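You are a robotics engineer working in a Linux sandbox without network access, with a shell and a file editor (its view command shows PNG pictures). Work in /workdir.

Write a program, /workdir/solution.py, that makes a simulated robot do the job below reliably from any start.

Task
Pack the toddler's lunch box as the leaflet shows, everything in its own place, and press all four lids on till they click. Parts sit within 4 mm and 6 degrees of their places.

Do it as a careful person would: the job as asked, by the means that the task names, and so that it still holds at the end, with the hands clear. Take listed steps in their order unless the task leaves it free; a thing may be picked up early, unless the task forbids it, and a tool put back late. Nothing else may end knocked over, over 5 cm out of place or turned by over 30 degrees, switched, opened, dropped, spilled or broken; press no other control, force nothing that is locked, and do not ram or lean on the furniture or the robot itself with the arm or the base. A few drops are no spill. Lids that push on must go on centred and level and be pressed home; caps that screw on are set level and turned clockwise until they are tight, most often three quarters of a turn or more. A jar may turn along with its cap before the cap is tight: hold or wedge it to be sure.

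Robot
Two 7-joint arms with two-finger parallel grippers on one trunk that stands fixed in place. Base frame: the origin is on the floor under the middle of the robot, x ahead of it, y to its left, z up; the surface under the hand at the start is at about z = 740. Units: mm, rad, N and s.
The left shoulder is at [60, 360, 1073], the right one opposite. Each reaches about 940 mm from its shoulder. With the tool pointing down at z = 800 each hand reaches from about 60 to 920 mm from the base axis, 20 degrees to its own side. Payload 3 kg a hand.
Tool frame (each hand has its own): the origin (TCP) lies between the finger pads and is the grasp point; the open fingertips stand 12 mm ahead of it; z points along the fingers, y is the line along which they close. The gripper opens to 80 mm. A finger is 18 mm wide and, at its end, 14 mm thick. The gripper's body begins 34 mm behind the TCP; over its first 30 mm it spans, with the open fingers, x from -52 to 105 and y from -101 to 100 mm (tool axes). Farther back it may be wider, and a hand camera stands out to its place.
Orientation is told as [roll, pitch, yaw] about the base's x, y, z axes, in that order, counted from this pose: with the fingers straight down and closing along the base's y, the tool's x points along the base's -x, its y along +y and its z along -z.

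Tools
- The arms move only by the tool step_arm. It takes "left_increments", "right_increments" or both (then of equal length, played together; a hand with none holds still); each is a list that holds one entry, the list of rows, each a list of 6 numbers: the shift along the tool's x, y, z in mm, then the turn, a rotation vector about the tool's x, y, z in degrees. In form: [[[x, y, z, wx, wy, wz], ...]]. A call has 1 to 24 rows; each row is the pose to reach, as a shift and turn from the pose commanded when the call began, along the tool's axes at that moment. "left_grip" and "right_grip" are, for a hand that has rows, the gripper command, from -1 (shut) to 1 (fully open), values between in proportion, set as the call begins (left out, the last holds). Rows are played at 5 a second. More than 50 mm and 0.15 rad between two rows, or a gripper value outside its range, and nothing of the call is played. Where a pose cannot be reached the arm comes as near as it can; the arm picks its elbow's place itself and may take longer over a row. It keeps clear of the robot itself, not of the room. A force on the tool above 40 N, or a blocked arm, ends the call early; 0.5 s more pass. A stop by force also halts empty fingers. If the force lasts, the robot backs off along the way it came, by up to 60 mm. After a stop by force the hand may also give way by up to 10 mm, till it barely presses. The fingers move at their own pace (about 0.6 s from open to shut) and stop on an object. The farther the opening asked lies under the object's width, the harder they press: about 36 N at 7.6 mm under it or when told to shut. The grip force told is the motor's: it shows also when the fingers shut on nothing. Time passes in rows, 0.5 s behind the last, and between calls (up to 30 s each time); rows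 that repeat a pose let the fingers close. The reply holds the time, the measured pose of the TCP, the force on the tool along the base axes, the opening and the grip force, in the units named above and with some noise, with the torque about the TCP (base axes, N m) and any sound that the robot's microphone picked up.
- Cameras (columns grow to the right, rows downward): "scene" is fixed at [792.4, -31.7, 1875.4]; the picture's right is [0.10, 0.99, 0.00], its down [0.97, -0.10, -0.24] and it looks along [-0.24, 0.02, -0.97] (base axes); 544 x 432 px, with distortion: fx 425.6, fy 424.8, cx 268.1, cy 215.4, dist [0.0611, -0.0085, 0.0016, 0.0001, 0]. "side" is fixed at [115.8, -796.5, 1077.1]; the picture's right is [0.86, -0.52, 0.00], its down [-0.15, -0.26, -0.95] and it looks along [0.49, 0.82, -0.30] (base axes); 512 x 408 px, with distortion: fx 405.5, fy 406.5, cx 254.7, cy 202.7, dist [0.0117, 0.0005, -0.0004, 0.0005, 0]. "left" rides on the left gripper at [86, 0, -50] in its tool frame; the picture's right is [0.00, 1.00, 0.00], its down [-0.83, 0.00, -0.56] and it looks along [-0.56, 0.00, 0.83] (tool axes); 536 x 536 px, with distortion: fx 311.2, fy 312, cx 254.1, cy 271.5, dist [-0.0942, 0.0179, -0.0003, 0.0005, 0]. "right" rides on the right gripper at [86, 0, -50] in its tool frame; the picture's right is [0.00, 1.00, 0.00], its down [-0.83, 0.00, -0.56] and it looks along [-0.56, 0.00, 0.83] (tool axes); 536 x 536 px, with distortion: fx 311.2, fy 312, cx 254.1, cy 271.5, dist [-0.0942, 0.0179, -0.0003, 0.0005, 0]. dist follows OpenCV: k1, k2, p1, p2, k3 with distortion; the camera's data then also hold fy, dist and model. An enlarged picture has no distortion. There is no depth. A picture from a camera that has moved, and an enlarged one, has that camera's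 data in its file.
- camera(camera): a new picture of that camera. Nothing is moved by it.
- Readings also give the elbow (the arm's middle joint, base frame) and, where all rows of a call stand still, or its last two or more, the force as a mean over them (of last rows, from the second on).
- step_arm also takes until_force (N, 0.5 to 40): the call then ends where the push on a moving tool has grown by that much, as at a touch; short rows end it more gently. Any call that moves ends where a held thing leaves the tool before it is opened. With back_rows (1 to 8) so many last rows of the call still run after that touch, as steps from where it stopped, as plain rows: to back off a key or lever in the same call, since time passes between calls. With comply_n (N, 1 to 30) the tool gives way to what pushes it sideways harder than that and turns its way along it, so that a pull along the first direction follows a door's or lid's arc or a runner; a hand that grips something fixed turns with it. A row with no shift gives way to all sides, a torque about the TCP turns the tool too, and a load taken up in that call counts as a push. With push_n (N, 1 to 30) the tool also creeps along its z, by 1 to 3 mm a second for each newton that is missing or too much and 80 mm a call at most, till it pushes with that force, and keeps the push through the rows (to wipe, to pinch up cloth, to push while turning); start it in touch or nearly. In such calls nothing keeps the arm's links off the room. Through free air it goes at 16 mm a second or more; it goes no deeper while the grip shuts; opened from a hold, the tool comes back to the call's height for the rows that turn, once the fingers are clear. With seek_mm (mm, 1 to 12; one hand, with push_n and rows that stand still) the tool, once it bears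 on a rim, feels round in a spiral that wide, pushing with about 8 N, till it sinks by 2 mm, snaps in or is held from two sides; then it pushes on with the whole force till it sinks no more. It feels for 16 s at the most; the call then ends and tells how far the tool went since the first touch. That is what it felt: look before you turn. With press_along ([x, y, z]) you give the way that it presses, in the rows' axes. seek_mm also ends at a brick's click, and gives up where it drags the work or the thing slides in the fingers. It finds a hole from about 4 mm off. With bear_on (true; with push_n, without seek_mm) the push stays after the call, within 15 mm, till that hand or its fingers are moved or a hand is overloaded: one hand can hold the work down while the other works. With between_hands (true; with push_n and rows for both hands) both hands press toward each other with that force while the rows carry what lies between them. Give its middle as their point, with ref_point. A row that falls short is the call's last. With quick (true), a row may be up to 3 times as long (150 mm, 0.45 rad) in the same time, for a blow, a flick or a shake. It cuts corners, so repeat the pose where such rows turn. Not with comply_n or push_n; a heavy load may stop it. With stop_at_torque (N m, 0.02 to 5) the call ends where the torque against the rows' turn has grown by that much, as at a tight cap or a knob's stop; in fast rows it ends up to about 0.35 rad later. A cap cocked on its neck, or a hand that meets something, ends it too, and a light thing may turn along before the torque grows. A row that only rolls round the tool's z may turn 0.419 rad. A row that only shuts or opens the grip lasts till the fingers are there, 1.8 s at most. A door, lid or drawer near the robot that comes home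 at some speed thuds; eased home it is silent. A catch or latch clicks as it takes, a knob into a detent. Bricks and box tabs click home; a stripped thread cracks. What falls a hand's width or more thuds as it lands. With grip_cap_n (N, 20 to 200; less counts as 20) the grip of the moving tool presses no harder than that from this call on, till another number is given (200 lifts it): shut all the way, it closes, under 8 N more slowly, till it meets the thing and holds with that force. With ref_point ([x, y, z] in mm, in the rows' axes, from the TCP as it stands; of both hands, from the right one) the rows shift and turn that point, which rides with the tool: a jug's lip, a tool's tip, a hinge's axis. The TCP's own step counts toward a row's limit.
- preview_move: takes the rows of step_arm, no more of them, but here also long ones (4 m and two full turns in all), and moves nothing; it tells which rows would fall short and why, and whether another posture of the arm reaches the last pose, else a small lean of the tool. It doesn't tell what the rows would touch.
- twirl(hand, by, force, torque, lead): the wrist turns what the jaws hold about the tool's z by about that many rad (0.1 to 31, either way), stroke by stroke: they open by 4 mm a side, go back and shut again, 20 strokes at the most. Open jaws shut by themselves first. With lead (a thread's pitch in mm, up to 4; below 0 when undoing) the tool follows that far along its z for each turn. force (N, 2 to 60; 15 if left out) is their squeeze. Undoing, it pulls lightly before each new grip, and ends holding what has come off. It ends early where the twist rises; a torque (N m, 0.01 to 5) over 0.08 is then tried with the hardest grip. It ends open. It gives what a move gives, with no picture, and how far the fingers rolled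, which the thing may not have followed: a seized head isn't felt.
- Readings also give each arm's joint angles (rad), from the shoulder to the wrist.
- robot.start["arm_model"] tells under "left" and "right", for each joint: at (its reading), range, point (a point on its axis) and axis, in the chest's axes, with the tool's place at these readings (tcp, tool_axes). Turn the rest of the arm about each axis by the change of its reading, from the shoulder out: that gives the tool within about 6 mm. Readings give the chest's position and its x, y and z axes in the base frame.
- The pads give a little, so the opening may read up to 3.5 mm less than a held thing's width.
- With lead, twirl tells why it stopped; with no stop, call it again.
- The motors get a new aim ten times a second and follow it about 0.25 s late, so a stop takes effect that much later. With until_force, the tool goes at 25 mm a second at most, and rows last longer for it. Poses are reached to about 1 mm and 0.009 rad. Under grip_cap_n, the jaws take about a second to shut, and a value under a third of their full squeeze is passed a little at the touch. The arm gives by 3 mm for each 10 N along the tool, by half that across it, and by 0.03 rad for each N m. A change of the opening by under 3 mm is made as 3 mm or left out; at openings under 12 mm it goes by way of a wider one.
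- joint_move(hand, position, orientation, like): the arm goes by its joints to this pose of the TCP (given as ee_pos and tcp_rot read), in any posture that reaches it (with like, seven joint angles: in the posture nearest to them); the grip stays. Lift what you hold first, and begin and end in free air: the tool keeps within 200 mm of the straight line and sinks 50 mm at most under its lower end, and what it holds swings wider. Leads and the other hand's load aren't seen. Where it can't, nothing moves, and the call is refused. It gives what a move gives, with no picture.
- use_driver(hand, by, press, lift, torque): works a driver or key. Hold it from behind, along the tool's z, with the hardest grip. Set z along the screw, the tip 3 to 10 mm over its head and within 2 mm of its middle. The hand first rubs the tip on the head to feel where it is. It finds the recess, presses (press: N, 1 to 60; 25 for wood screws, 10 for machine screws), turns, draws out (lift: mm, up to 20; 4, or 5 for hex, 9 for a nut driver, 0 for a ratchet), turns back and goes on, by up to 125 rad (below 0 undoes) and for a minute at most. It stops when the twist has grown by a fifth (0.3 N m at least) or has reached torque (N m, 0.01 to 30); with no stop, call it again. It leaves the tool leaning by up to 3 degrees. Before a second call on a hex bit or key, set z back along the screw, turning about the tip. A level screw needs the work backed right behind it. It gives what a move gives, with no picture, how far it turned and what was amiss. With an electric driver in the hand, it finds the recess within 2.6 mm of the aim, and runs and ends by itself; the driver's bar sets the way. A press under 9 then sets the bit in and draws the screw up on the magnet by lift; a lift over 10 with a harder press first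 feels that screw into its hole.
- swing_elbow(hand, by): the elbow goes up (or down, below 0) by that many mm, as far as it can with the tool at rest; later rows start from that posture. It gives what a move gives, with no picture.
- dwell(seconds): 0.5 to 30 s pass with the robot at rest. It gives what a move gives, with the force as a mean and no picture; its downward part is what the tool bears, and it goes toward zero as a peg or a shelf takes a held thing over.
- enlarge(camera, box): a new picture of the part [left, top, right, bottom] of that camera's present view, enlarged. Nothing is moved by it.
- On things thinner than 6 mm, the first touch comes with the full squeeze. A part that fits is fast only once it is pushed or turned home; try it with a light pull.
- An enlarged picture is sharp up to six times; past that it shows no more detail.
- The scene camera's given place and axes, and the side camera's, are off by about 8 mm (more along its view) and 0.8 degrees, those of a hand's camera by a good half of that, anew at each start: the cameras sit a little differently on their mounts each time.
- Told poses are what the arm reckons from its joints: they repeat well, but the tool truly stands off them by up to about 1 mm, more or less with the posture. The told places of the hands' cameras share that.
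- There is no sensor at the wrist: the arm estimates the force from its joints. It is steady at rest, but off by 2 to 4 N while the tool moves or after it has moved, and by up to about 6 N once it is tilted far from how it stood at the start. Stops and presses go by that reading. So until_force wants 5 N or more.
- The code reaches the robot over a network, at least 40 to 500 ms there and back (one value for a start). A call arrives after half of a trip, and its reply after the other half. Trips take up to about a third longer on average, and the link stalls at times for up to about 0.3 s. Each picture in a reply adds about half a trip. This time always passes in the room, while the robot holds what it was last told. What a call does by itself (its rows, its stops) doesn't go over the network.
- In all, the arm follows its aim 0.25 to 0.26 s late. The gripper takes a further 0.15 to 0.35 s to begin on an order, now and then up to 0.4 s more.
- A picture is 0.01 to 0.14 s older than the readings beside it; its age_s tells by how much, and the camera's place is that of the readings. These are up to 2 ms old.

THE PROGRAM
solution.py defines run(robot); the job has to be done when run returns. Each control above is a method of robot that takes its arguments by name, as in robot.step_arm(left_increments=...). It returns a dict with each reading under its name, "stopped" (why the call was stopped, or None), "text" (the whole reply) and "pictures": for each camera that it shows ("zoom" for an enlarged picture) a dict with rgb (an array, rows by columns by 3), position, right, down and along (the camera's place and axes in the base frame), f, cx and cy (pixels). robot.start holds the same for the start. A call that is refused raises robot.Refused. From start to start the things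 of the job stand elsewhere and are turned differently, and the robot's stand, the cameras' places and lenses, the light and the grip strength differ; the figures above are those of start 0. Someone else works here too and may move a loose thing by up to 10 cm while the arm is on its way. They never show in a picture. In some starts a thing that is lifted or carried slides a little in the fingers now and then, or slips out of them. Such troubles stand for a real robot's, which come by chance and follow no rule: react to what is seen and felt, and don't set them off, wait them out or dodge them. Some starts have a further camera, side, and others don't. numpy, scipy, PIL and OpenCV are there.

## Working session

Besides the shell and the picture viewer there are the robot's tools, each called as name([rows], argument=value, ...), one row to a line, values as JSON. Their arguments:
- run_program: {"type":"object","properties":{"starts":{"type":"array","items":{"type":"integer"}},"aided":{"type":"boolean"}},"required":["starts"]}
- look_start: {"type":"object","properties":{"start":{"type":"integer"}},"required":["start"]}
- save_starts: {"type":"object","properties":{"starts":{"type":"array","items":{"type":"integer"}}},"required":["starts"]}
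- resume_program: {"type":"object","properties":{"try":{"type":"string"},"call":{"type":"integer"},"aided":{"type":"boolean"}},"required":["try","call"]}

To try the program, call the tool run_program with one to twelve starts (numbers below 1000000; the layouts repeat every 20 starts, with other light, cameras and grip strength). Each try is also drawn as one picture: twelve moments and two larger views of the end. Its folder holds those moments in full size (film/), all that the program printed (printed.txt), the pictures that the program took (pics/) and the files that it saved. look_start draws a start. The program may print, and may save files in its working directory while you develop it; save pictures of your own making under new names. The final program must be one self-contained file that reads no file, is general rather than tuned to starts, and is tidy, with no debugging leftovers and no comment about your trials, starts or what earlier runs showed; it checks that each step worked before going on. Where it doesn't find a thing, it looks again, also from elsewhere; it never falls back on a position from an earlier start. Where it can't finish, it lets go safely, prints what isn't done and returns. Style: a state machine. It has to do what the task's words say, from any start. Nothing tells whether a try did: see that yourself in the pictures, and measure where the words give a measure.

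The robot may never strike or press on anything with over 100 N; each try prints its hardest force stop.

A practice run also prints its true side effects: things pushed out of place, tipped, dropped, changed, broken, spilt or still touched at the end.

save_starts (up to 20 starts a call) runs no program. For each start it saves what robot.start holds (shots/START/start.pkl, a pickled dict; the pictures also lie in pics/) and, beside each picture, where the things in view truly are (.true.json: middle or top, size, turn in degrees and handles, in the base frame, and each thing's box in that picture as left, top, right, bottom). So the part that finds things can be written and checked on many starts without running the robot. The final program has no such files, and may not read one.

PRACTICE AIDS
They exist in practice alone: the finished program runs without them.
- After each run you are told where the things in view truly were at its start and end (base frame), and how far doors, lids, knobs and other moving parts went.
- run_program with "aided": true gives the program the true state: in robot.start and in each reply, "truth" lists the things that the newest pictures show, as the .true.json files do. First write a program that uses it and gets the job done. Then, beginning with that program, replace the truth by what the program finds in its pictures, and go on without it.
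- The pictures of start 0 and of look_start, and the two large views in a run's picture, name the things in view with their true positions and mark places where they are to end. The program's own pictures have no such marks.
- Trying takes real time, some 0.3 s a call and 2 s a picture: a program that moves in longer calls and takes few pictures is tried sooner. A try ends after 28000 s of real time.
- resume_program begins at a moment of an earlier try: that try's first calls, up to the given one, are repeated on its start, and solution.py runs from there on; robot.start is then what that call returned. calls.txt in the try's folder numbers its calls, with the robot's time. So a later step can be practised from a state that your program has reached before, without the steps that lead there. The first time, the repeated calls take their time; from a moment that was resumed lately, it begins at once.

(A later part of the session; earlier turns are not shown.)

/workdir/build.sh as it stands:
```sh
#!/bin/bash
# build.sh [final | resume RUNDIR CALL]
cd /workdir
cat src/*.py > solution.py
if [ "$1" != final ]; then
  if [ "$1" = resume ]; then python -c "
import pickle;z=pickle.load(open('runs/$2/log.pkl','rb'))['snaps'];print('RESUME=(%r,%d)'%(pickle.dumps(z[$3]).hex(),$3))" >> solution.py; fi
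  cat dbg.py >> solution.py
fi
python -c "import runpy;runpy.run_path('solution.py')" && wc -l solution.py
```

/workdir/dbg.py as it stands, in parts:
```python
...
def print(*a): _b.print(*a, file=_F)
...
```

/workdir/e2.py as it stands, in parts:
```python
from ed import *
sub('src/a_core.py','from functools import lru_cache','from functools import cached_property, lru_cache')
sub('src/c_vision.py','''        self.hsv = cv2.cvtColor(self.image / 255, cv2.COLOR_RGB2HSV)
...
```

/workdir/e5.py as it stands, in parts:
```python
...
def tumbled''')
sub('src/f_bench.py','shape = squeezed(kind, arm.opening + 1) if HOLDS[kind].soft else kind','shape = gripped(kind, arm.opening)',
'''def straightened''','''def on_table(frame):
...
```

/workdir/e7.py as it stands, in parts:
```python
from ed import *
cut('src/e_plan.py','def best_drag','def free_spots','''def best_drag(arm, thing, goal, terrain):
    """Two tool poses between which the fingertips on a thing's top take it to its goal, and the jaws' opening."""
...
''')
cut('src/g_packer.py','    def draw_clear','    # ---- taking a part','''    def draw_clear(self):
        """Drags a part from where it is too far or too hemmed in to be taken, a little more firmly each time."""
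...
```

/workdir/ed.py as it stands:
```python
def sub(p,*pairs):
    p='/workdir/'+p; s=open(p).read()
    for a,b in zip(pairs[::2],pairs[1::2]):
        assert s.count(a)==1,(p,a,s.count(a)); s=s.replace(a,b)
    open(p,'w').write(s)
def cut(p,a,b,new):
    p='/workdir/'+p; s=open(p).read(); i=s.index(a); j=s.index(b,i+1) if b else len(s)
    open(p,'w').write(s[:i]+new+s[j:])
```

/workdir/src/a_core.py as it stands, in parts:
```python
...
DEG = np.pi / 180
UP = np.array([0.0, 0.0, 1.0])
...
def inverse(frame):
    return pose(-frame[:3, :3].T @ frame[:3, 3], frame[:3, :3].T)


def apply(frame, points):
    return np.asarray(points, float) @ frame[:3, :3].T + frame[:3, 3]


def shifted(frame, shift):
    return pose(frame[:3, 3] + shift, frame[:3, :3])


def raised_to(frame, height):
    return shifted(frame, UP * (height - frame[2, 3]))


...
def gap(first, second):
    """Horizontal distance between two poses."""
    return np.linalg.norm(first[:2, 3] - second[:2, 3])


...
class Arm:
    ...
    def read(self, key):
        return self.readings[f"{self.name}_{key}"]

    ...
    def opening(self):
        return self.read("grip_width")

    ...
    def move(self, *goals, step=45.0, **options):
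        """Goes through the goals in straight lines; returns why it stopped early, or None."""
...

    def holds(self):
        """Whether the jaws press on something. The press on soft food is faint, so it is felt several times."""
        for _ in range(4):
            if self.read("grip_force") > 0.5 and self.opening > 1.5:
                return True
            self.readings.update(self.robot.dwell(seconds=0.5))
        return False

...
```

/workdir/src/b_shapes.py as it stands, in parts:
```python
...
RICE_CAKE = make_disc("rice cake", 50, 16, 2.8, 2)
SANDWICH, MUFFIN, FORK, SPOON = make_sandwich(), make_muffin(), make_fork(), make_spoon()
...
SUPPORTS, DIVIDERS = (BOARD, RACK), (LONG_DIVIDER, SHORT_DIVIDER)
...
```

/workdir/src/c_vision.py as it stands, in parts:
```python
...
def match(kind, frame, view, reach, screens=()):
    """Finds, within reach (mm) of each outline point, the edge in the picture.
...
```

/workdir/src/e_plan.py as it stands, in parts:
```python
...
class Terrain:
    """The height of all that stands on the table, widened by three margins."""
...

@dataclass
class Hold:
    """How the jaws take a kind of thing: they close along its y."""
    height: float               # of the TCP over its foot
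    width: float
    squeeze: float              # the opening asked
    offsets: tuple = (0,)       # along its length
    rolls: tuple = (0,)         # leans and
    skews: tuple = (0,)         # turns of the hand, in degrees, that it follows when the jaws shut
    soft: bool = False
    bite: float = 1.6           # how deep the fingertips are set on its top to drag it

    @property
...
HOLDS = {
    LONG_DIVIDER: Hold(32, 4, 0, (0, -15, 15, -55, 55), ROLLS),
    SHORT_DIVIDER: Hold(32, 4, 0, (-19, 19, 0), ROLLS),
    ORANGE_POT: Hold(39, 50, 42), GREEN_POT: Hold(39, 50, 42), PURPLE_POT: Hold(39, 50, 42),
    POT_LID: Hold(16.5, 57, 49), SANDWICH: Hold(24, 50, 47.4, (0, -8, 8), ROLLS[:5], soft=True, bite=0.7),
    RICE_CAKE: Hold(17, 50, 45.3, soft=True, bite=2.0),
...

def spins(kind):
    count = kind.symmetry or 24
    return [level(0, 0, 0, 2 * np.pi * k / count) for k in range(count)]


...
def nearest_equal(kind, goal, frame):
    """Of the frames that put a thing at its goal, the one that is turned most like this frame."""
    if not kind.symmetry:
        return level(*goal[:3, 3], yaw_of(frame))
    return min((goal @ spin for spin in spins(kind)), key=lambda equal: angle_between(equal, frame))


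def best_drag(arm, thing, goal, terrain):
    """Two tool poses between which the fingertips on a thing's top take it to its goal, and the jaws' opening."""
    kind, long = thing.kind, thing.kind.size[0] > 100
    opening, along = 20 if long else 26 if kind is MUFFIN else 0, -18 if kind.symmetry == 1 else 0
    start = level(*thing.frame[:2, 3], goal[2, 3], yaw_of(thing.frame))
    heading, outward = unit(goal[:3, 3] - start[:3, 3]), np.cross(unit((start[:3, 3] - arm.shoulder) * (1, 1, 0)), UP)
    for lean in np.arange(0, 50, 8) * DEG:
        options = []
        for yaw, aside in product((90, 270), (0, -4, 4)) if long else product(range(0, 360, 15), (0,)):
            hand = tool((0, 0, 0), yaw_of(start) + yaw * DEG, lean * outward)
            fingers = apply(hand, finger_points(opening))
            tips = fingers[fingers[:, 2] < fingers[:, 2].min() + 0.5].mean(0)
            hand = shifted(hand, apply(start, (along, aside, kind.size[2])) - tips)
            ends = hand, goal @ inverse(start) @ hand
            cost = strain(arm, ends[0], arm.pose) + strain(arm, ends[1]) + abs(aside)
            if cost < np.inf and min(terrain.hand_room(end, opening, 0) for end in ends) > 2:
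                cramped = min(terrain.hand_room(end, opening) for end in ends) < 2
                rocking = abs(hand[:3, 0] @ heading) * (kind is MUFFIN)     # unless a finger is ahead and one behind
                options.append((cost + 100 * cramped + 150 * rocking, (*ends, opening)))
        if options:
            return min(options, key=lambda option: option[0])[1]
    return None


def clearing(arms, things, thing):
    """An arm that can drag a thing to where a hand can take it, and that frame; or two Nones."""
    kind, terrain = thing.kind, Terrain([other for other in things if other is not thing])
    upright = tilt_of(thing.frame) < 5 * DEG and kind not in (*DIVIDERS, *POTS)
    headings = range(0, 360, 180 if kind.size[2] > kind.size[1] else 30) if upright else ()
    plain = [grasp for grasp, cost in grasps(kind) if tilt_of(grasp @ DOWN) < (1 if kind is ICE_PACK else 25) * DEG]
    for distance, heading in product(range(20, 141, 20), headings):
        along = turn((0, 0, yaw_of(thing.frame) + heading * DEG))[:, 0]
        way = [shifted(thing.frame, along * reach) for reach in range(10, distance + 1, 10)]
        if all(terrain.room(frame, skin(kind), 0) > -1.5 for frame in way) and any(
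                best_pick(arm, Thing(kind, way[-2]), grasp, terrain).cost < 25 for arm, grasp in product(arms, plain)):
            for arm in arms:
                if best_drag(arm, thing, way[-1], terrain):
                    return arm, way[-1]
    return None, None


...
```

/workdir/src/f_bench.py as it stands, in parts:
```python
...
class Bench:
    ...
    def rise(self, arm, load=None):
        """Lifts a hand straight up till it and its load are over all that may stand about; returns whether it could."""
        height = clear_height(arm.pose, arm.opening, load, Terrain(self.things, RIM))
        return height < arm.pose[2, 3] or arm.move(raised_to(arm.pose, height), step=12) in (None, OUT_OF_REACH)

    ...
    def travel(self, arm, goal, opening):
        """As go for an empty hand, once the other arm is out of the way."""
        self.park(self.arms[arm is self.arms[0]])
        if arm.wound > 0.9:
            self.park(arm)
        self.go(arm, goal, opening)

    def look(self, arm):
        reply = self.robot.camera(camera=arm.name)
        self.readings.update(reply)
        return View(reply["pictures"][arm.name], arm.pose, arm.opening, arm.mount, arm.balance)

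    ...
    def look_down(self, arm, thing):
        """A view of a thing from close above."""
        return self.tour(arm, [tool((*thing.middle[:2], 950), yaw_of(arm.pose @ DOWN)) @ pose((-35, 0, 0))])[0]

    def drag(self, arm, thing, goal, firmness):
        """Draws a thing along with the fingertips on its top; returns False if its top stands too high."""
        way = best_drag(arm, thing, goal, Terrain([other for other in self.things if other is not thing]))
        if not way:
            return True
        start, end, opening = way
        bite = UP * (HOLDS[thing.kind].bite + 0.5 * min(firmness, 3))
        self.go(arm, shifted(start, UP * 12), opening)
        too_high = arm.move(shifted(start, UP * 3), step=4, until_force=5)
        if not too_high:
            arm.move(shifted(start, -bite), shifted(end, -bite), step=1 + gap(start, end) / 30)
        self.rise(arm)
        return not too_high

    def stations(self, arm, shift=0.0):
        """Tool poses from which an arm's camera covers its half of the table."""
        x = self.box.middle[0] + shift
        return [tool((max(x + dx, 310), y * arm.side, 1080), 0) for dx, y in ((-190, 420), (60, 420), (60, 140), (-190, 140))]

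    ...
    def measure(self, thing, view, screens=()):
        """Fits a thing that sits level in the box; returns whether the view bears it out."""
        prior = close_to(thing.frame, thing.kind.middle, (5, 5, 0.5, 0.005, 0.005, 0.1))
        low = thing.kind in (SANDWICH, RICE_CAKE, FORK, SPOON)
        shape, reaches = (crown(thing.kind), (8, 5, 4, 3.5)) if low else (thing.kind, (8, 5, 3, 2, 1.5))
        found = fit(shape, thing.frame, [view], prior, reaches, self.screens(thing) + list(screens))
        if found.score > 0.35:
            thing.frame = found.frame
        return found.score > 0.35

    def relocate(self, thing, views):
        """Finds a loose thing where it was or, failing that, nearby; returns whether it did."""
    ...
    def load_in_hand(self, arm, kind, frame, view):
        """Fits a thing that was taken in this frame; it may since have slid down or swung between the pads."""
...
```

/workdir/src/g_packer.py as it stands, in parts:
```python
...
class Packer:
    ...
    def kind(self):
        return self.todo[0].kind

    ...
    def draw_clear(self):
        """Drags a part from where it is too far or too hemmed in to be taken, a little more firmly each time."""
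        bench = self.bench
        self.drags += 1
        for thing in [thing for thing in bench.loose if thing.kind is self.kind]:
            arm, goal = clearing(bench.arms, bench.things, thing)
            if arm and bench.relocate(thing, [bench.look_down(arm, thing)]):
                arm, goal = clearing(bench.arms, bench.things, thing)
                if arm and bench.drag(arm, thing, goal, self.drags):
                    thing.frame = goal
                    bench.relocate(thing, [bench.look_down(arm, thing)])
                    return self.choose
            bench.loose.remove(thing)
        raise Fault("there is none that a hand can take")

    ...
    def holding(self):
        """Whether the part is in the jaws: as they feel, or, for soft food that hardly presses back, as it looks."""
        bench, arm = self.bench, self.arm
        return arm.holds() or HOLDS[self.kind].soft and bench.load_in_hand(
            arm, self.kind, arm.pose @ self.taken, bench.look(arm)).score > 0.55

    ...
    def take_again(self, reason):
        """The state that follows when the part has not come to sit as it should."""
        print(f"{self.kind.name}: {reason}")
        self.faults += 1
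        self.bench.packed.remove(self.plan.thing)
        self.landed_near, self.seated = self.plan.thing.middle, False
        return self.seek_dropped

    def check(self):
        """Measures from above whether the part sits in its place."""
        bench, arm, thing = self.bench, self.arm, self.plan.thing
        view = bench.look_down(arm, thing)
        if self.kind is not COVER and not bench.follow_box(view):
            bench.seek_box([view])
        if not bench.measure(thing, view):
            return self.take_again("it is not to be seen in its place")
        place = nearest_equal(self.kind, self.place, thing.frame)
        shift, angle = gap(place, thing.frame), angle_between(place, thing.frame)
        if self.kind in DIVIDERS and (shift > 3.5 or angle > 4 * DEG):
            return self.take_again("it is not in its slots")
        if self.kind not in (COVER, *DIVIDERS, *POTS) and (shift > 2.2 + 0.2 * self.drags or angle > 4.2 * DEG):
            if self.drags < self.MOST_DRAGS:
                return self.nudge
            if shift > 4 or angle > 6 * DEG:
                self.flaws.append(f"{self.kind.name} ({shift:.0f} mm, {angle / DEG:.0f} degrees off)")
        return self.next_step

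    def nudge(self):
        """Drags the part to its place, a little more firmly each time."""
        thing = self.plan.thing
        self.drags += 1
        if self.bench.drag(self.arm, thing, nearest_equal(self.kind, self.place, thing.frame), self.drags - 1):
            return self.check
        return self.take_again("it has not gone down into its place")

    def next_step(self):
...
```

```bash
cd /workdir; cat > gs.py <<'E'
import sys,glob,re,numpy as np,collections
D=collections.defaultdict(list)
for run in sys.argv[1:]:
  for d in sorted(glob.glob('/workdir/runs/%s_start*'%run)):
    try: L=open(d+'/dbg.txt').read().split('\n')
    except: continue
    for l in L:
        if l.startswith('FIND'): kind=l[5:].split(' #')[0]
        m=re.match(r'\s+(grasp|lower) #\d+ .*w(\S+)/(\S+)',l)
        if m: D[kind.replace('orange ','').replace('green ','').replace('purple ',''),m[1]].append((float(m[2]),float(m[3])))
for k,v in D.items():
    v=np.array(v); print(k,len(v),'w',v[:,0].min(),np.median(v[:,0]),v[:,0].max(),'f',np.sort(v[:,1])[:4],np.median(v[:,1]),v[:,1].max())
E
python gs.py 023 026; ls runs | tail -30; df -h /workdir | tail -1; free -m
```

```text
('long divider', 'grasp') 16 w 3.1 3.4 3.5 f [26.6 27.  28.2 28.9] 31.1 44.0
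('long divider', 'lower') 15 w 3.1 3.4 3.5 f [27.3 27.5 29.  29.7] 31.6 43.9
('short divider', 'grasp') 22 w 3.1 3.4 3.5 f [26.8 27.1 27.4 27.6] 36.2 44.7
('short divider', 'lower') 22 w 3.1 3.4 3.5 f [26.6 26.7 26.9 27.2] 35.95 44.1
('pot', 'grasp') 37 w 47.8 48.2 48.6 f [21.3 26.  26.1 26.6] 29.3 43.1
('pot', 'lower') 33 w 47.8 48.2 48.6 f [21.6 26.  26.2 26.4] 29.4 42.9
('pot lid', 'grasp') 34 w 55.0 55.4 55.9 f [21.9 25.8 26.6 26.7] 29.25 43.6
('pot lid', 'lower') 33 w 55.0 55.4 55.9 f [21.1 26.  26.2 26.6] 29.7 43.8
('muffin', 'grasp') 13 w 37.3 45.0 45.5 f [0.6 0.8 1.  1.1] 1.4 8.9
('muffin', 'lower') 13 w 43.2 45.1 45.5 f [0.6 0.8 0.8 0.9] 1.2 2.0
('rice cake', 'grasp') 22 w 43.8 45.3 45.5 f [0.6 0.8 1.  1. ] 1.3 2.4
('rice cake', 'lower') 22 w 43.8 45.3 45.5 f [0.6 0.6 0.8 1. ] 1.35 2.4
('sandwich', 'grasp') 21 w 48.6 48.9 49.2 f [5.2 5.7 5.8 5.8] 7.1 9.8
('sandwich', 'lower') 21 w 48.6 48.9 49.2 f [4.9 5.1 5.5 6. ] 7.1 9.5
('fork', 'grasp') 10 w 17.2 17.4 17.7 f [20.  21.5 22.3 23.7] 24.9 31.8
('fork', 'lower') 10 w 17.2 17.4 17.7 f [20.7 20.7 22.  22.6] 25.4 31.8
('spoon', 'grasp') 11 w 17.2 17.4 17.6 f [20.3 20.7 21.4 21.5] 27.4 31.6
('spoon', 'lower') 11 w 17.1 17.4 17.6 f [20.3 20.5 20.8 21.6] 27.4 31.5
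('ice pack', 'grasp') 10 w 19.4 19.5 20.0 f [26.5 26.5 28.7 29.1] 32.1 43.6
('ice pack', 'lower') 10 w 19.4 19.5 19.8 f [26.9 27.2 29.2 29.5] 31.75 43.7
('box lid', 'grasp') 10 w 13.7 13.8 13.9 f [26.7 26.9 29.  30.1] 35.9 44.4
('box lid', 'lower') 10 w 13.4 13.8 13.8 f [26.7 27.5 29.  30.2] 35.6 44.2
020_start55
020_start56
020_start57
020_start58
020_start59
021_start52
022_start52
023_start42
023_start50
023_start53
023_start54
023_start56
023_start57
023_start58
023_start60
023_start61
023_start63
023_start64
023_start65
024_start60
025_start60
026_start62
026_start70
026_start73
026_start74
026_start76
026_start77
026_start81
026_start85
027_start70
/dev/vda        252G  3.4G   78G   5% /
               total        used        free      shared  buff/cache   available
Mem:            3984         360        3523          13         332        3624
Swap:              0           0           0
```

```bash
cd /workdir; grep -n "w37.3" runs/02[36]*/dbg.txt | head; ls runs/026_start85; grep -il "dent\b\|dented\|squash\|crush" runs/*/*.txt | head; cat hook.txt | head -20
```

```text
runs/023_start58/dbg.txt:134:    grasp #260 w37.3/8.9
calls.txt
dbg.txt
film
film.png
log.pkl
pics
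printed.txt
solution.py
HOOK='''
t=[t for t in b.loose if t.kind is MUFFIN][0]; b.loose.remove(t); b.packed.append(t); t.frame=P.goal; t.perched=True
P.plan=Plan(0,b.arms[0],t,None,Option(0,None,60),None); P.find_box=P.check; P.todo=P.todo[:1]; _S['n']=289
'''
```

```bash
cd /workdir; sed -n 126,146p runs/023_start58/dbg.txt | cut -c1-200; grep -h "grasp #" runs/0[12]*/dbg.txt | awk '{print $3}' | awk -F'[w/]' '$2>30 && $2<44.5 {print}' | sort | uniq -c | head -30; cat runs/026_start85/printed.txt | head
```

```text
    grasp #241 w45.4/0.6
    load_in_hand muffin v245 s0.95 n67 d[-2.  -0.9 -0.3] a0.1 err[-0.3 -1.6 -1.6] y0.0 t1/1
    lower #249 d[ 0.2 -0.2  0.7] w45.4/1.2
FIND muffin #251 t495 cpu81 j3 0.5 0.0
  plan left c20 at[620.2 299.8 771.1] pick t0 c0 o69 l0.0 g(0,p0) place z793 fall18 
    relocate muffin v253 s0.89 n107 d[ 0.1  0.4 -0.6] a10.8 err[ 0.4 -1.8  0.4] y0.0 t0/0
    close_in muffin v255 s0.84 n120 d[ 0.4 -0.3 -0.4] a0.2 err[ 0.8 -2.1  0. ] y0.0 t0/0
     #259 l [620.9 299.6 779.9] F[ 0.6 -2.   0.6] w42.7/3.6 row 3 (left hand): the held thing left the tool; the commanded p 
    grasp #260 w37.3/8.9
muffin: it slipped out of the fingers
RECOVER muffin #268 t525 cpu81 j3 0.4 0.0
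    load_in_hand muffin v274 s0.88 n114 d[-2.1 -1.2  0.7] a0.6 err[-0.9 -1.3  1.2] y0.0 t1/0
    load_in_hand muffin v274 s0.86 n114 d[-2.8 -1.2  4. ] a2.3 err[-1.6 -1.2  1.5] y0.0 t2/0
    follow_box lunch box v274 s0.98 n125 d[ 0.2 -1.1  0.2] a0.0 err[ 0.1 -1.5 -0.5] y-0.4 t0/0
    lower #279 d[0.  0.3 0.1] w45.2/0.9
    follow_box lunch box v283 s1.00 n230 d[-0.4 -0.6 -0. ] a0.0 err[-0.3 -1.2 -0.7] y-0.4 t0/0
    measure muffin v283 s0.58 n83 d[ 0.1  1.1 -0.1] a0.2 err[-1.3 -2.   0.6] y0.0 t0/0
    CHECK off[ 0.1  1.1 -0.1] TRUE-err[-1.2 -2.2  0.7] y0.0 t0/0
FIND rice cake #283 t548 cpu82 j3 0.5 0.0
  plan left c33 at[707.6 347.5 758. ] pick t0 c0 o69 l0.0 g(0,p0) place z793 fall32 
    relocate rice cake v285 s0.97 n169 d[-0.5 -0.  -0. ] a8.1 err[-0.8 -1.5 -0. ] y0.0 t0/0
      1 w34.9/13.0
      1 w36.2/12.5
      1 w37.3/8.9
      1 w38.2/9.3
      1 w38.4/9.8
      1 w40.7/8.4
      1 w41.2/4.0
      1 w41.4/3.6
      2 w41.6/3.4
      1 w41.8/3.3
      1 w42.0/3.4
      1 w42.9/2.9
      1 w43.0/3.5
      1 w43.2/2.6
      1 w43.2/28.3
      1 w43.7/2.1
      1 w43.7/2.2
      1 w43.7/2.4
      1 w43.8/2.1
      1 w43.8/2.4
      1 w43.8/2.6
      1 w43.9/2.2
      1 w43.9/2.6
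      1 w43.9/2.9
      1 w43.9/8.8
      1 w44.1/2.2
      1 w44.2/1.7
      1 w44.2/2.2
      1 w44.3/1.9
```

```bash
cd /workdir; cp -r src bak/src_2005; python - <<'E'
from ed import *
sub('src/a_core.py','''    def holds(self):
        """Whether the jaws press on something. The press on soft food is faint, so it is felt several times."""
        for _ in range(4):
            if self.read("grip_force") > 0.5 and self.opening > 1.5:''','''    def holds(self, soft=False):
        """Whether the jaws press on something. The press on soft food is faint, so it is felt several times."""
        for _ in range(4):
            if self.read("grip_force") > (0.5 if soft else 5) and self.opening > 1.5:''')
sub('src/g_packer.py','''        bench, arm = self.bench, self.arm
        return arm.holds() or HOLDS[self.kind].soft and bench.load_in_hand(
            arm, self.kind, arm.pose @ self.taken, bench.look(arm)).score > 0.55''',
'''        bench, arm, soft = self.bench, self.arm, HOLDS[self.kind].soft
        return arm.holds(soft) or soft and bench.load_in_hand(
            arm, self.kind, arm.pose @ self.taken, bench.look(arm)).score > 0.55''',
'''        if self.kind in DIVIDERS and (shift > 3.5 or angle > 4 * DEG):''',
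'''        aside = abs(apply(inverse(place), thing.frame[:3, 3])[1])
        if self.kind in DIVIDERS and (aside > 3.5 or shift > 6 or angle > 4 * DEG):''',
'''        thing = self.plan.thing
        self.drags += 1
        if self.bench.drag(self.arm, thing, nearest_equal(self.kind, self.place, thing.frame), self.drags - 1):
            return self.check
        return self.take_again("it has not gone down into its place")
''','''        bench, thing = self.bench, self.plan.thing
        place = nearest_equal(self.kind, self.place, thing.frame)
        terrain = Terrain([other for other in bench.things if other is not thing])
        self.drags += 1
        for arm in sorted(bench.arms, key=lambda arm: arm is not self.arm):
            way = best_drag(arm, thing, place, terrain)
            if way:
                if bench.drag(way, self.drags - 1):
                    break
                return self.take_again("it has not gone down into its place")
        return self.check
''',
'''            arm, goal = clearing(bench.arms, bench.things, thing)
            if arm and bench.relocate(thing, [bench.look_down(arm, thing)]):
                arm, goal = clearing(bench.arms, bench.things, thing)
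                if arm and bench.drag(arm, thing, goal, self.drags):
                    thing.frame = goal
                    bench.relocate(thing, [bench.look_down(arm, thing)])
                    return self.choose''','''            way = clearing(bench.arms, bench.things, thing)
            if way and bench.relocate(thing, [bench.look_down(way.arm, thing)]):
                way = clearing(bench.arms, bench.things, thing)
                if way and bench.drag(way, self.drags):
                    thing.frame = way.goal
                    bench.relocate(thing, [bench.look_down(way.arm, thing)])
                    return self.choose''')
cut('src/f_bench.py','    def drag(self','    def stations','''    def drag(self, way, firmness):
        """Draws a thing along with the fingertips on its top; returns False if its top stands too high."""
        arm, bite = way.arm, UP * (way.bite + 0.5 * min(firmness, 3))
        self.travel(arm, shifted(way.start, UP * 12), way.opening)
        too_high = arm.move(shifted(way.start, UP * 3), step=4, until_force=5)
        if not too_high:
            arm.move(shifted(way.start, -bite), shifted(way.end, -bite), step=1 + gap(way.start, way.end) / 30)
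        self.rise(arm)
        return not too_high

''')
sub('src/f_bench.py','''        if found.score > 0.35:
            thing.frame = found.frame
''','''        if found.score > 0.35:
            thing.frame = raised_to(found.frame, thing.frame[2, 3])
''')
sub('src/e_plan.py','''def spins(kind):''','''@dataclass
class Drag:
    """The fingertips on a thing's top take it to a goal, as the tool goes from start to end."""
    arm: Arm
    goal: np.ndarray
    start: np.ndarray
    end: np.ndarray
    opening: float
    bite: float


def spins(kind):''',
'''    """Two tool poses between which the fingertips on a thing's top take it to its goal, and the jaws' opening."""
''','''    """The handiest Drag by this arm, or None."""
''',
'''options.append((cost + 100 * cramped + 150 * rocking, (*ends, opening)))''','''options.append((cost + 100 * cramped + 150 * rocking, Drag(arm, goal, *ends, opening, HOLDS[kind].bite)))''',
'''    """An arm that can drag a thing to where a hand can take it, and that frame; or two Nones."""''','''    """The shortest Drag that brings a thing to where a hand can take it, or None."""''',
'''            for arm in arms:
                if best_drag(arm, thing, way[-1], terrain):
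                    return arm, way[-1]
    return None, None''','''            for drag in filter(None, (best_drag(arm, thing, way[-1], terrain) for arm in arms)):
                return drag
    return None''')
E
grep -n "FIND muffin" runs/026_start85/dbg.txt; cat >hook_dent.txt <<'E'
HOOK='''
HOLDS[SANDWICH].squeeze=30; HOLDS[MUFFIN].squeeze=25; HOLDS[RICE_CAKE].squeeze=25; P.todo=P.todo[:3]
'''
E
```

```text
113:FIND muffin #223 t477 cpu34 j3 0.3 0.3
```

```bash
cd /workdir; ./build.sh resume 026_start85 223; cat hook_dent.txt >> solution.py; tail -4 solution.py
```

```text
1950 solution.py
    _pk.dump(dict(left=len(P.todo), views=_S['views'], fits=_S['fits'], snaps=_S.get('snaps')), open('log.pkl', 'wb'))
HOOK='''
HOLDS[SANDWICH].squeeze=30; HOLDS[MUFFIN].squeeze=25; HOLDS[RICE_CAKE].squeeze=25; P.todo=P.todo[:3]
'''
```

resume_program(try="026_start85", call=223, aided=true)

```text
start 85: the program ran to its end; ended at 676 s after 92 calls; force stops 1, the hardest at 40 N; side effects: rice cake broken; lunch muffin broken; picture: runs/028_start85/film.png
truly, at the start (base frame, mm): lunch box middle [645.0, 0.0, 768.0], turned -90.0 degrees; long divider middle [802.0, 223.0, 764.0], turned -87.0 degrees; short divider middle [730.0, 220.0, 764.0], turned -87.0 degrees; short divider middle [766.0, 221.0, 764.0], turned -87.0 degrees; purple snack pot middle [639.0, -207.0, 759.0], turned -45.0 degrees; green snack pot middle [570.0, -376.0, 759.0], turned -4.0 degrees; orange snack pot middle [560.0, -285.0, 759.0], turned -171.0 degrees; sandwich square middle [866.0, 372.0, 751.0], turned -168.0 degrees; rice cake middle [629.0, 423.0, 753.0], turned -22.0 degrees; sandwich square middle [469.0, 189.0, 751.0], turned -28.0 degrees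; rice cake middle [476.0, 313.0, 748.0], turned -77.0 degrees; mini muffin middle [598.0, 520.0, 760.0], turned -150.0 degrees; ice pack middle [816.0, -33.0, 763.0], turned -142.0 degrees; chunky spoon middle [484.0, 64.0, 748.0], turned -111.0 degrees; chunky fork middle [491.0, -49.0, 748.0], turned -142.0 degrees; snack pot lid middle [553.0, -179.0, 745.0], turned 166.0 degrees
truly, at the end (base frame, mm): lunch box middle [648.0, 2.0, 768.0], turned -90.0 degrees; long divider middle [629.0, 17.0, 762.0], turned -90.0 degrees; short divider middle [629.0, -18.0, 762.0], turned 0.0 degrees; short divider middle [629.0, 51.0, 762.0], turned 0.0 degrees; purple snack pot middle [664.0, 86.0, 763.0], turned -29.0 degrees; green snack pot middle [664.0, 16.0, 763.0], turned 27.0 degrees; orange snack pot middle [664.0, -51.0, 763.0], turned -156.0 degrees; sandwich square middle [866.0, 372.0, 751.0], turned -168.0 degrees; rice cake middle [629.0, 423.0, 753.0], turned -22.0 degrees; sandwich square middle [596.0, 85.0, 755.0], turned -90.0 degrees; rice cake middle [599.0, -50.0, 752.0], turned -75.0 degrees; mini muffin middle [596.0, 17.0, 764.0], turned -120.0 degrees; ice pack middle [816.0, -33.0, 763.0], turned -142.0 degrees; chunky spoon middle [484.0, 64.0, 748.0], turned -111.0 degrees; chunky fork middle [491.0, -49.0, 748.0], turned -142.0 degrees; snack pot lid middle [664.0, 16.0, 782.0], turned -180.0 degrees
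```

```bash
cd /workdir; ./build.sh
```

```text
1949 solution.py
```

run_program(starts=[93,82,90,72,66,67,68,69], aided=true)

```text
start 93: the program ran to its end; ended at 936 s after 525 calls; force stops 0; side effects: none; picture: runs/029_start93/film.png
truly, at the start (base frame, mm): lunch box middle [652.0, -42.0, 768.0], turned 96.0 degrees; long divider middle [796.0, 240.0, 764.0], turned -90.0 degrees; short divider middle [724.0, 240.0, 764.0], turned -90.0 degrees; short divider middle [760.0, 240.0, 764.0], turned -90.0 degrees; purple snack pot middle [649.0, -536.0, 759.0], turned -51.0 degrees; green snack pot middle [633.0, -436.0, 759.0], turned -86.0 degrees; orange snack pot middle [593.0, -220.0, 759.0], turned -71.0 degrees; sandwich square middle [464.0, 144.0, 751.0], turned 123.0 degrees; rice cake middle [474.0, 271.0, 748.0], turned -57.0 degrees; sandwich square middle [575.0, 365.0, 759.0], turned 22.0 degrees; rice cake middle [667.0, 466.0, 748.0], turned -82.0 degrees; mini muffin middle [866.0, 205.0, 760.0], turned 31.0 degrees; ice pack middle [851.0, 9.0, 763.0], turned 88.0 degrees; chunky spoon middle [495.0, -2.0, 748.0], turned -94.0 degrees; chunky fork middle [486.0, -129.0, 748.0], turned -146.0 degrees; snack pot lid middle [589.0, -320.0, 745.0], turned 0.0 degrees
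truly, at the end (base frame, mm): lunch box middle [660.0, -44.0, 768.0], turned 97.0 degrees; long divider middle [679.0, -56.0, 762.0], turned -83.0 degrees; short divider middle [676.0, -22.0, 762.0], turned 7.0 degrees; short divider middle [683.0, -90.0, 762.0], turned 6.0 degrees; purple snack pot middle [654.0, -128.0, 763.0], turned -14.0 degrees; green snack pot middle [646.0, -59.0, 763.0], turned -64.0 degrees; orange snack pot middle [638.0, 11.0, 763.0], turned -49.0 degrees; sandwich square middle [720.0, -120.0, 755.0], turned 96.0 degrees; rice cake middle [705.0, 18.0, 768.0], turned -170.0 degrees; sandwich square middle [721.0, -121.0, 777.0], turned -83.0 degrees; rice cake middle [705.0, 16.0, 752.0], turned -76.0 degrees; mini muffin middle [713.0, -53.0, 764.0], turned 39.0 degrees; ice pack middle [851.0, 9.0, 763.0], turned 88.0 degrees; chunky spoon middle [495.0, -2.0, 748.0], turned -94.0 degrees; chunky fork middle [588.0, 7.0, 752.0], turned 97.0 degrees; snack pot lid middle [654.0, -128.0, 781.0], turned 31.0 degrees

start 82: the program ran to its end; ended at 832 s after 459 calls; force stops 0; side effects: none; picture: runs/029_start82/film.png
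truly, at the start (base frame, mm): lunch box middle [709.0, -116.0, 768.0], turned -83.0 degrees; long divider middle [796.0, 190.0, 764.0], turned -90.0 degrees; short divider middle [724.0, 190.0, 764.0], turned -90.0 degrees; short divider middle [760.0, 190.0, 764.0], turned -90.0 degrees; purple snack pot middle [581.0, -411.0, 759.0], turned 105.0 degrees; green snack pot middle [559.0, -571.0, 759.0], turned -133.0 degrees; orange snack pot middle [592.0, -299.0, 759.0], turned -82.0 degrees; sandwich square middle [632.0, 90.0, 759.0], turned 160.0 degrees; rice cake middle [437.0, 232.0, 748.0], turned -138.0 degrees; sandwich square middle [657.0, 365.0, 757.0], turned -98.0 degrees; rice cake middle [873.0, 170.0, 748.0], turned -147.0 degrees; mini muffin middle [530.0, 170.0, 770.0], turned -127.0 degrees; ice pack middle [782.0, 63.0, 763.0], turned 179.0 degrees; chunky spoon middle [527.0, -114.0, 748.0], turned 139.0 degrees; chunky fork middle [507.0, -206.0, 748.0], turned 16.0 degrees; snack pot lid middle [496.0, -288.0, 745.0], turned 75.0 degrees
truly, at the end (base frame, mm): lunch box middle [709.0, -116.0, 768.0], turned -83.0 degrees; long divider middle [689.0, -103.0, 762.0], turned -83.0 degrees; short divider middle [694.0, -138.0, 762.0], turned 7.0 degrees; short divider middle [686.0, -69.0, 762.0], turned 7.0 degrees; purple snack pot middle [717.0, -31.0, 763.0], turned 126.0 degrees; green snack pot middle [723.0, -99.0, 763.0], turned -80.0 degrees; orange snack pot middle [732.0, -167.0, 763.0], turned -61.0 degrees; sandwich square middle [632.0, 89.0, 759.0], turned 160.0 degrees; rice cake middle [664.0, -175.0, 752.0], turned -42.0 degrees; sandwich square middle [649.0, -38.0, 755.0], turned -83.0 degrees; rice cake middle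 [963.0, 170.0, 748.0], turned -147.0 degrees; mini muffin middle [658.0, -106.0, 764.0], turned -87.0 degrees; ice pack middle [782.0, 63.0, 763.0], turned 179.0 degrees; chunky spoon middle [527.0, -114.0, 748.0], turned 139.0 degrees; chunky fork middle [507.0, -206.0, 748.0], turned 16.0 degrees; snack pot lid middle [717.0, -30.0, 782.0], turned 90.0 degrees

start 90: the program ran to its end; ended at 792 s after 435 calls; force stops 0; side effects: none; picture: runs/029_start90/film.png
truly, at the start (base frame, mm): lunch box middle [695.0, -100.0, 768.0], turned -90.0 degrees; long divider middle [845.0, 200.0, 764.0], turned -84.0 degrees; short divider middle [773.0, 193.0, 764.0], turned -84.0 degrees; short divider middle [809.0, 196.0, 764.0], turned -84.0 degrees; purple snack pot middle [559.0, -361.0, 759.0], turned -166.0 degrees; green snack pot middle [653.0, -383.0, 759.0], turned 29.0 degrees; orange snack pot middle [572.0, -456.0, 759.0], turned 105.0 degrees; sandwich square middle [873.0, 17.0, 751.0], turned 150.0 degrees; rice cake middle [622.0, 298.0, 758.0], turned 162.0 degrees; sandwich square middle [665.0, 416.0, 751.0], turned 3.0 degrees; rice cake middle [625.0, 125.0, 758.0], turned 107.0 degrees; mini muffin middle [865.0, 365.0, 760.0], turned -106.0 degrees; ice pack middle [871.0, -142.0, 763.0], turned -83.0 degrees; chunky spoon middle [541.0, -37.0, 748.0], turned 83.0 degrees; chunky fork middle [546.0, -176.0, 748.0], turned -96.0 degrees; snack pot lid middle [540.0, -274.0, 745.0], turned -88.0 degrees
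truly, at the end (base frame, mm): lunch box middle [699.0, -98.0, 768.0], turned -90.0 degrees; long divider middle [681.0, -83.0, 762.0], turned -90.0 degrees; short divider middle [681.0, -117.0, 762.0], turned 0.0 degrees; short divider middle [681.0, -49.0, 762.0], turned 0.0 degrees; purple snack pot middle [716.0, -13.0, 763.0], turned -136.0 degrees; green snack pot middle [715.0, -83.0, 763.0], turned 59.0 degrees; orange snack pot middle [715.0, -152.0, 763.0], turned 136.0 degrees; sandwich square middle [648.0, -14.0, 777.0], turned 91.0 degrees; rice cake middle [647.0, -153.0, 768.0], turned 177.0 degrees; sandwich square middle [649.0, -14.0, 755.0], turned -90.0 degrees; rice cake middle [648.0, -153.0, 752.0], turned 47.0 degrees; mini muffin middle [649.0, -83.0, 764.0], turned -76.0 degrees; ice pack middle [682.0, -202.0, 767.0], turned 180.0 degrees; chunky spoon middle [766.0, -38.0, 752.0], turned -90.0 degrees; chunky fork middle [765.0, -156.0, 752.0], turned -91.0 degrees; snack pot lid middle [715.0, -83.0, 781.0], turned -72.0 degrees

start 72: the program ran to its end; ended at 826 s after 446 calls; force stops 0; side effects: none; picture: runs/029_start72/film.png
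truly, at the start (base frame, mm): lunch box middle [619.0, 64.0, 768.0], turned -88.0 degrees; long divider middle [747.0, 359.0, 764.0], turned -81.0 degrees; short divider middle [676.0, 347.0, 764.0], turned -81.0 degrees; short divider middle [711.0, 353.0, 764.0], turned -81.0 degrees; purple snack pot middle [668.0, -231.0, 759.0], turned 160.0 degrees; green snack pot middle [440.0, -222.0, 759.0], turned 115.0 degrees; orange snack pot middle [780.0, -98.0, 759.0], turned -44.0 degrees; sandwich square middle [428.0, 156.0, 751.0], turned 104.0 degrees; rice cake middle [415.0, 394.0, 748.0], turned -171.0 degrees; sandwich square middle [581.0, 488.0, 758.0], turned -39.0 degrees; rice cake middle [468.0, 309.0, 758.0], turned -48.0 degrees; mini muffin middle [792.0, 125.0, 760.0], turned -173.0 degrees; ice pack middle [735.0, 50.0, 763.0], turned -90.0 degrees; chunky spoon middle [453.0, 78.0, 748.0], turned -11.0 degrees; chunky fork middle [491.0, -11.0, 748.0], turned -91.0 degrees; snack pot lid middle [463.0, -111.0, 745.0], turned -90.0 degrees
truly, at the end (base frame, mm): lunch box middle [623.0, 67.0, 768.0], turned -89.0 degrees; long divider middle [605.0, 80.0, 762.0], turned -89.0 degrees; short divider middle [606.0, 46.0, 762.0], turned 1.0 degrees; short divider middle [604.0, 115.0, 762.0], turned 1.0 degrees; purple snack pot middle [636.0, 150.0, 763.0], turned -168.0 degrees; green snack pot middle [639.0, 82.0, 763.0], turned 132.0 degrees; orange snack pot middle [641.0, 14.0, 763.0], turned -22.0 degrees; sandwich square middle [570.0, 150.0, 755.0], turned 91.0 degrees; rice cake middle [572.0, 12.0, 768.0], turned 70.0 degrees; sandwich square middle [570.0, 149.0, 777.0], turned -179.0 degrees; rice cake middle [573.0, 11.0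, 752.0], turned -32.0 degrees; mini muffin middle [570.0, 80.0, 764.0], turned -157.0 degrees; ice pack middle [608.0, -36.0, 767.0], turned 2.0 degrees; chunky spoon middle [687.0, 127.0, 752.0], turned -88.0 degrees; chunky fork middle [690.0, 10.0, 752.0], turned -88.0 degrees; snack pot lid middle [641.0, 14.0, 781.0], turned -90.0 degrees

start 66: the program ran to its end; ended at 880 s after 469 calls; force stops 0; side effects: none; picture: runs/029_start66/film.png
truly, at the start (base frame, mm): lunch box middle [684.0, 46.0, 768.0], turned -90.0 degrees; long divider middle [839.0, 342.0, 764.0], turned -88.0 degrees; short divider middle [767.0, 340.0, 764.0], turned -88.0 degrees; short divider middle [803.0, 341.0, 764.0], turned -88.0 degrees; purple snack pot middle [641.0, -229.0, 759.0], turned -92.0 degrees; green snack pot middle [645.0, -339.0, 759.0], turned 130.0 degrees; orange snack pot middle [717.0, -123.0, 759.0], turned -83.0 degrees; sandwich square middle [641.0, 541.0, 751.0], turned 122.0 degrees; rice cake middle [564.0, 285.0, 758.0], turned 170.0 degrees; sandwich square middle [789.0, 211.0, 751.0], turned 97.0 degrees; rice cake middle [853.0, 78.0, 748.0], turned 104.0 degrees; mini muffin middle [670.0, 187.0, 763.0], turned 171.0 degrees; ice pack middle [847.0, -35.0, 763.0], turned -140.0 degrees; chunky spoon middle [529.0, 155.0, 748.0], turned -38.0 degrees; chunky fork middle [552.0, -28.0, 748.0], turned -106.0 degrees; snack pot lid middle [642.0, -127.0, 745.0], turned -86.0 degrees
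truly, at the end (base frame, mm): lunch box middle [687.0, 49.0, 768.0], turned -90.0 degrees; long divider middle [669.0, 63.0, 762.0], turned -90.0 degrees; short divider middle [670.0, 29.0, 762.0], turned 0.0 degrees; short divider middle [669.0, 97.0, 762.0], turned 0.0 degrees; purple snack pot middle [704.0, 131.0, 763.0], turned -78.0 degrees; green snack pot middle [704.0, 64.0, 763.0], turned 160.0 degrees; orange snack pot middle [703.0, -5.0, 763.0], turned -94.0 degrees; sandwich square middle [636.0, 133.0, 777.0], turned 89.0 degrees; rice cake middle [636.0, -6.0, 752.0], turned -163.0 degrees; sandwich square middle [636.0, 132.0, 755.0], turned 90.0 degrees; rice cake middle [636.0, -4.0, 768.0], turned -78.0 degrees; mini muffin middle [636.0, 63.0, 764.0], turned -177.0 degrees; ice pack middle [669.0, -54.0, 767.0], turned 180.0 degrees; chunky spoon middle [754.0, 107.0, 752.0], turned -91.0 degrees; chunky fork middle [753.0, -11.0, 752.0], turned -90.0 degrees; snack pot lid middle [705.0, 131.0, 782.0], turned -71.0 degrees

start 67: the program ran to its end; ended at 765 s after 432 calls; force stops 0; side effects: none; picture: runs/029_start67/film.png
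truly, at the start (base frame, mm): lunch box middle [702.0, 32.0, 768.0], turned -87.0 degrees; long divider middle [844.0, 327.0, 764.0], turned -88.0 degrees; short divider middle [772.0, 325.0, 764.0], turned -88.0 degrees; short divider middle [808.0, 326.0, 764.0], turned -88.0 degrees; purple snack pot middle [549.0, -348.0, 759.0], turned -64.0 degrees; green snack pot middle [641.0, -328.0, 759.0], turned -177.0 degrees; orange snack pot middle [650.0, -139.0, 759.0], turned 4.0 degrees; sandwich square middle [518.0, 327.0, 751.0], turned -157.0 degrees; rice cake middle [611.0, 262.0, 758.0], turned -9.0 degrees; sandwich square middle [564.0, 513.0, 751.0], turned -101.0 degrees; rice cake middle [792.0, 491.0, 748.0], turned -72.0 degrees; mini muffin middle [933.0, 300.0, 760.0], turned -94.0 degrees; ice pack middle [853.0, 29.0, 763.0], turned -114.0 degrees; chunky spoon middle [545.0, 108.0, 748.0], turned 119.0 degrees; chunky fork middle [519.0, -43.0, 748.0], turned 109.0 degrees; snack pot lid middle [537.0, -146.0, 745.0], turned 97.0 degrees
truly, at the end (base frame, mm): lunch box middle [706.0, 33.0, 768.0], turned -88.0 degrees; long divider middle [687.0, 47.0, 762.0], turned -88.0 degrees; short divider middle [689.0, 12.0, 762.0], turned 2.0 degrees; short divider middle [686.0, 81.0, 762.0], turned 2.0 degrees; purple snack pot middle [718.0, 117.0, 763.0], turned -32.0 degrees; green snack pot middle [722.0, 49.0, 763.0], turned -145.0 degrees; orange snack pot middle [723.0, -18.0, 763.0], turned 21.0 degrees; sandwich square middle [651.0, 115.0, 777.0], turned -178.0 degrees; rice cake middle [657.0, -23.0, 752.0], turned -97.0 degrees; sandwich square middle [651.0, 114.0, 755.0], turned -178.0 degrees; rice cake middle [657.0,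 -23.0, 768.0], turned -70.0 degrees; mini muffin middle [654.0, 46.0, 764.0], turned 44.0 degrees; ice pack middle [691.0, -69.0, 767.0], turned -178.0 degrees; chunky spoon middle [770.0, 95.0, 752.0], turned -88.0 degrees; chunky fork middle [775.0, -22.0, 752.0], turned -88.0 degrees; snack pot lid middle [718.0, 117.0, 781.0], turned 128.0 degrees

start 68: the program ran to its end; ended at 1018 s after 490 calls; force stops 0; side effects: none; picture: runs/029_start68/film.png
truly, at the start (base frame, mm): lunch box middle [524.0, 64.0, 768.0], turned -87.0 degrees; long divider middle [635.0, 296.0, 764.0], turned -89.0 degrees; short divider middle [563.0, 295.0, 764.0], turned -89.0 degrees; short divider middle [599.0, 296.0, 764.0], turned -89.0 degrees; purple snack pot middle [448.0, -260.0, 759.0], turned -93.0 degrees; green snack pot middle [450.0, -339.0, 759.0], turned -14.0 degrees; orange snack pot middle [462.0, -127.0, 759.0], turned -80.0 degrees; sandwich square middle [396.0, 476.0, 760.0], turned -170.0 degrees; rice cake middle [803.0, 373.0, 748.0], turned -135.0 degrees; sandwich square middle [426.0, 372.0, 761.0], turned -147.0 degrees; rice cake middle [583.0, 519.0, 748.0], turned -2.0 degrees; mini muffin middle [327.0, 277.0, 760.0], turned 101.0 degrees; ice pack middle [663.0, 54.0, 763.0], turned -103.0 degrees; chunky spoon middle [364.0, 117.0, 748.0], turned 88.0 degrees; chunky fork middle [317.0, -16.0, 748.0], turned -85.0 degrees; snack pot lid middle [346.0, -143.0, 745.0], turned -100.0 degrees
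truly, at the end (base frame, mm): lunch box middle [529.0, 65.0, 768.0], turned -87.0 degrees; long divider middle [511.0, 78.0, 762.0], turned -87.0 degrees; short divider middle [509.0, 112.0, 762.0], turned 3.0 degrees; short divider middle [513.0, 43.0, 762.0], turned 3.0 degrees; purple snack pot middle [540.0, 149.0, 763.0], turned -59.0 degrees; green snack pot middle [545.0, 81.0, 763.0], turned 38.0 degrees; orange snack pot middle [548.0, 10.0, 763.0], turned -77.0 degrees; sandwich square middle [473.0, 144.0, 777.0], turned -176.0 degrees; rice cake middle [481.0, 7.0, 752.0], turned -102.0 degrees; sandwich square middle [473.0, 145.0, 755.0], turned -176.0 degrees; rice cake middle [482.0, 7.0, 768.0], turned -133.0 degrees; mini muffin middle [478.0, 74.0, 764.0], turned -1.0 degrees; ice pack middle [518.0, -39.0, 767.0], turned -177.0 degrees; chunky spoon middle [593.0, 126.0, 752.0], turned -87.0 degrees; chunky fork middle [599.0, 10.0, 752.0], turned -86.0 degrees; snack pot lid middle [548.0, 10.0, 781.0], turned -116.0 degrees

start 69: the program ran to its end; ended at 796 s after 438 calls; force stops 0; side effects: none; picture: runs/029_start69/film.png
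truly, at the start (base frame, mm): lunch box middle [594.0, -94.0, 768.0], turned -87.0 degrees; long divider middle [765.0, 179.0, 764.0], turned -66.0 degrees; short divider middle [700.0, 150.0, 764.0], turned -66.0 degrees; short divider middle [732.0, 165.0, 764.0], turned -66.0 degrees; purple snack pot middle [601.0, -426.0, 759.0], turned -51.0 degrees; green snack pot middle [505.0, -567.0, 759.0], turned -164.0 degrees; orange snack pot middle [611.0, -272.0, 759.0], turned 31.0 degrees; sandwich square middle [441.0, 289.0, 758.0], turned -142.0 degrees; rice cake middle [432.0, 193.0, 754.0], turned 151.0 degrees; sandwich square middle [670.0, 349.0, 751.0], turned 34.0 degrees; rice cake middle [570.0, 179.0, 758.0], turned -96.0 degrees; mini muffin middle [469.0, 74.0, 770.0], turned 76.0 degrees; ice pack middle [757.0, -166.0, 763.0], turned 145.0 degrees; chunky spoon middle [440.0, -28.0, 748.0], turned -93.0 degrees; chunky fork middle [465.0, -178.0, 748.0], turned -91.0 degrees; snack pot lid middle [481.0, -296.0, 745.0], turned -76.0 degrees
truly, at the end (base frame, mm): lunch box middle [596.0, -94.0, 768.0], turned -87.0 degrees; long divider middle [578.0, -81.0, 762.0], turned -87.0 degrees; short divider middle [579.0, -115.0, 762.0], turned -177.0 degrees; short divider middle [577.0, -46.0, 762.0], turned 3.0 degrees; purple snack pot middle [608.0, -9.0, 763.0], turned -22.0 degrees; green snack pot middle [610.0, -78.0, 763.0], turned -101.0 degrees; orange snack pot middle [615.0, -146.0, 763.0], turned 34.0 degrees; sandwich square middle [541.0, -13.0, 777.0], turned -177.0 degrees; rice cake middle [548.0, -151.0, 768.0], turned -6.0 degrees; sandwich square middle [541.0, -13.0, 755.0], turned 3.0 degrees; rice cake middle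 [547.0, -151.0, 752.0], turned 162.0 degrees; mini muffin middle [544.0, -82.0, 764.0], turned 19.0 degrees; ice pack middle [583.0, -198.0, 767.0], turned 3.0 degrees; chunky spoon middle [657.0, -33.0, 752.0], turned -87.0 degrees; chunky fork middle [666.0, -148.0, 752.0], turned -87.0 degrees; snack pot lid middle [615.0, -145.0, 782.0], turned -87.0 degrees
```

```bash
cd /workdir; python rep.py 029
```

```text
== 029_start66 ['END #469 t880 cpu51']
  orange pot: it did not come up with the hand
  SEEK [(array([ 711.1, -119. ,  758.8]), 's0.98', False, 'err[ 0.1 -0.  -0.2] y0.0 t0/0')] find
  muffin: via [640. 360. 750.]
  rice cake: the left hand was stopped on its way: stopped in row 12 (left hand): the held thing left the tool; the commanded pose i
  rice cake: the left hand was stopped on its way: stopped in row 6 (left hand): the held thing left the tool; the commanded pose is
  spoon: it is not under the hand
  box lid: off[2.2 2.5 0. ]
== 029_start67 ['END #432 t765 cpu44']
  NUDGE check
  muffin: via [640. 360. 750.]
  spoon: off[4.  1.3 0. ] TRUE-err[-3.6 -1.  -0.2] y-1.0 t0/0
  NUDGE check
  box lid: off[2.3 2.3 0. ]
== 029_start68 ['END #490 t1018 cpu47']
  orange pot: off[-3.4 -4.5  0. ] TRUE-err[2.3 4.4 0. ] y0.0 t0/0
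  green pot: it is not under the hand
  pot lid: it did not click
  SEEK [(array([ 346.6, -225.7,  745.8]), 's0.72', False, ''), (array([ 348.2, -369.9,  745.9]), 's0.69', False, ''), (array([544.2,   4.1, 783. ]), 's0.92', True, 'err[1.2 1.1 0. ] y0.0 t4/5')] find
  pot lid: it does not go down into its place
  pot lid: off[-3.2 -7.1  0. ] TRUE-err[2.3 7.4 1.1] y0.0 t0/1
  NUDGE check
  muffin: off[ 0.2 -1.7  0. ] TRUE-err[-1.2  2.8  0.7] y0.0 t0/0
  rice cake: it did not come up with the hand
  spoon: via [440.  300.  750.1]
== 029_start69 ['END #438 t796 cpu45']
  purple pot: it is not under the hand
  pot lid: it did not come up with the hand
  SEEK [(array([ 469.4, -387.1,  745.3]), 's0.81', False, ''), (array([ 430.5, -481.2,  745.4]), 's0.78', False, ''), (array([ 480. , -294.9,  745.2]), 's0.89', False, 'err[-0.   0.1  0.2] y0.0 t0/0')
  NUDGE check
== 029_start72 ['END #446 t826 cpu49']
  orange pot: it did not come up with the hand
  SEEK [(array([787.8, -95.9, 758.9]), 's1.00', False, 'err[-0.2  0.1 -0.1] y0.0 t0/0')] find
  pot lid: off[2.7 1.3 0. ] TRUE-
  NUDGE check
  fork: off[-2.9  0.9  0. ] TRUE-err[ 4.5 -0.4 -0.2] y1.0 t0/0
  NUDGE check
  DRAWN CLEAR
  box lid: off[1.7 2.9 0. ]
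== 029_start82 ['END #459 t832 cpu58']
  short divider: off[-4.5 -0.8  0. ] TRUE-err[-0.8  0.2  0. ] y-0.0 t0/0
  pot lid: off[1.9 0.3 0. ] TRUE-err[-2.8 -1.2  0.1] y0.0 t0/0
  rice cake: it is not under the hand
  rice cake: there is none that a hand can take
  Not done: rice cake, sandwich, fork, spoon, ice pack, box lid
== 029_start90 ['END #435 t792 cpu43']
  short divider: off[ 4.3 -0.5  0. ] TRUE-err[0. 0. 0.] y0.0 t0/0
  muffin: it did not come up with the hand
  DRAWN CLEAR
  fork: off[-2.4 -0.2  0. ] TRUE-err[ 3.5  0.2 -0.2] y0.0 t0/0
  NUDGE check
  spoon: via [600.  160.  750.1]
  box lid: off[2.6 2.3 0. ]
== 029_start93 ['END #525 t936 cpu52']
  NUDGE check
  muffin: it did not come up with the hand
  fork: it is not to be seen in its place
  SEEK [(array([592.9, -31.2, 752.2]), 's0.63', True, 'err[  4.9 -38.2   0.2] y0.7 t3/0')] find
  fork: there is none that a hand can take
  Not done: fork, spoon, ice pack, box lid
```

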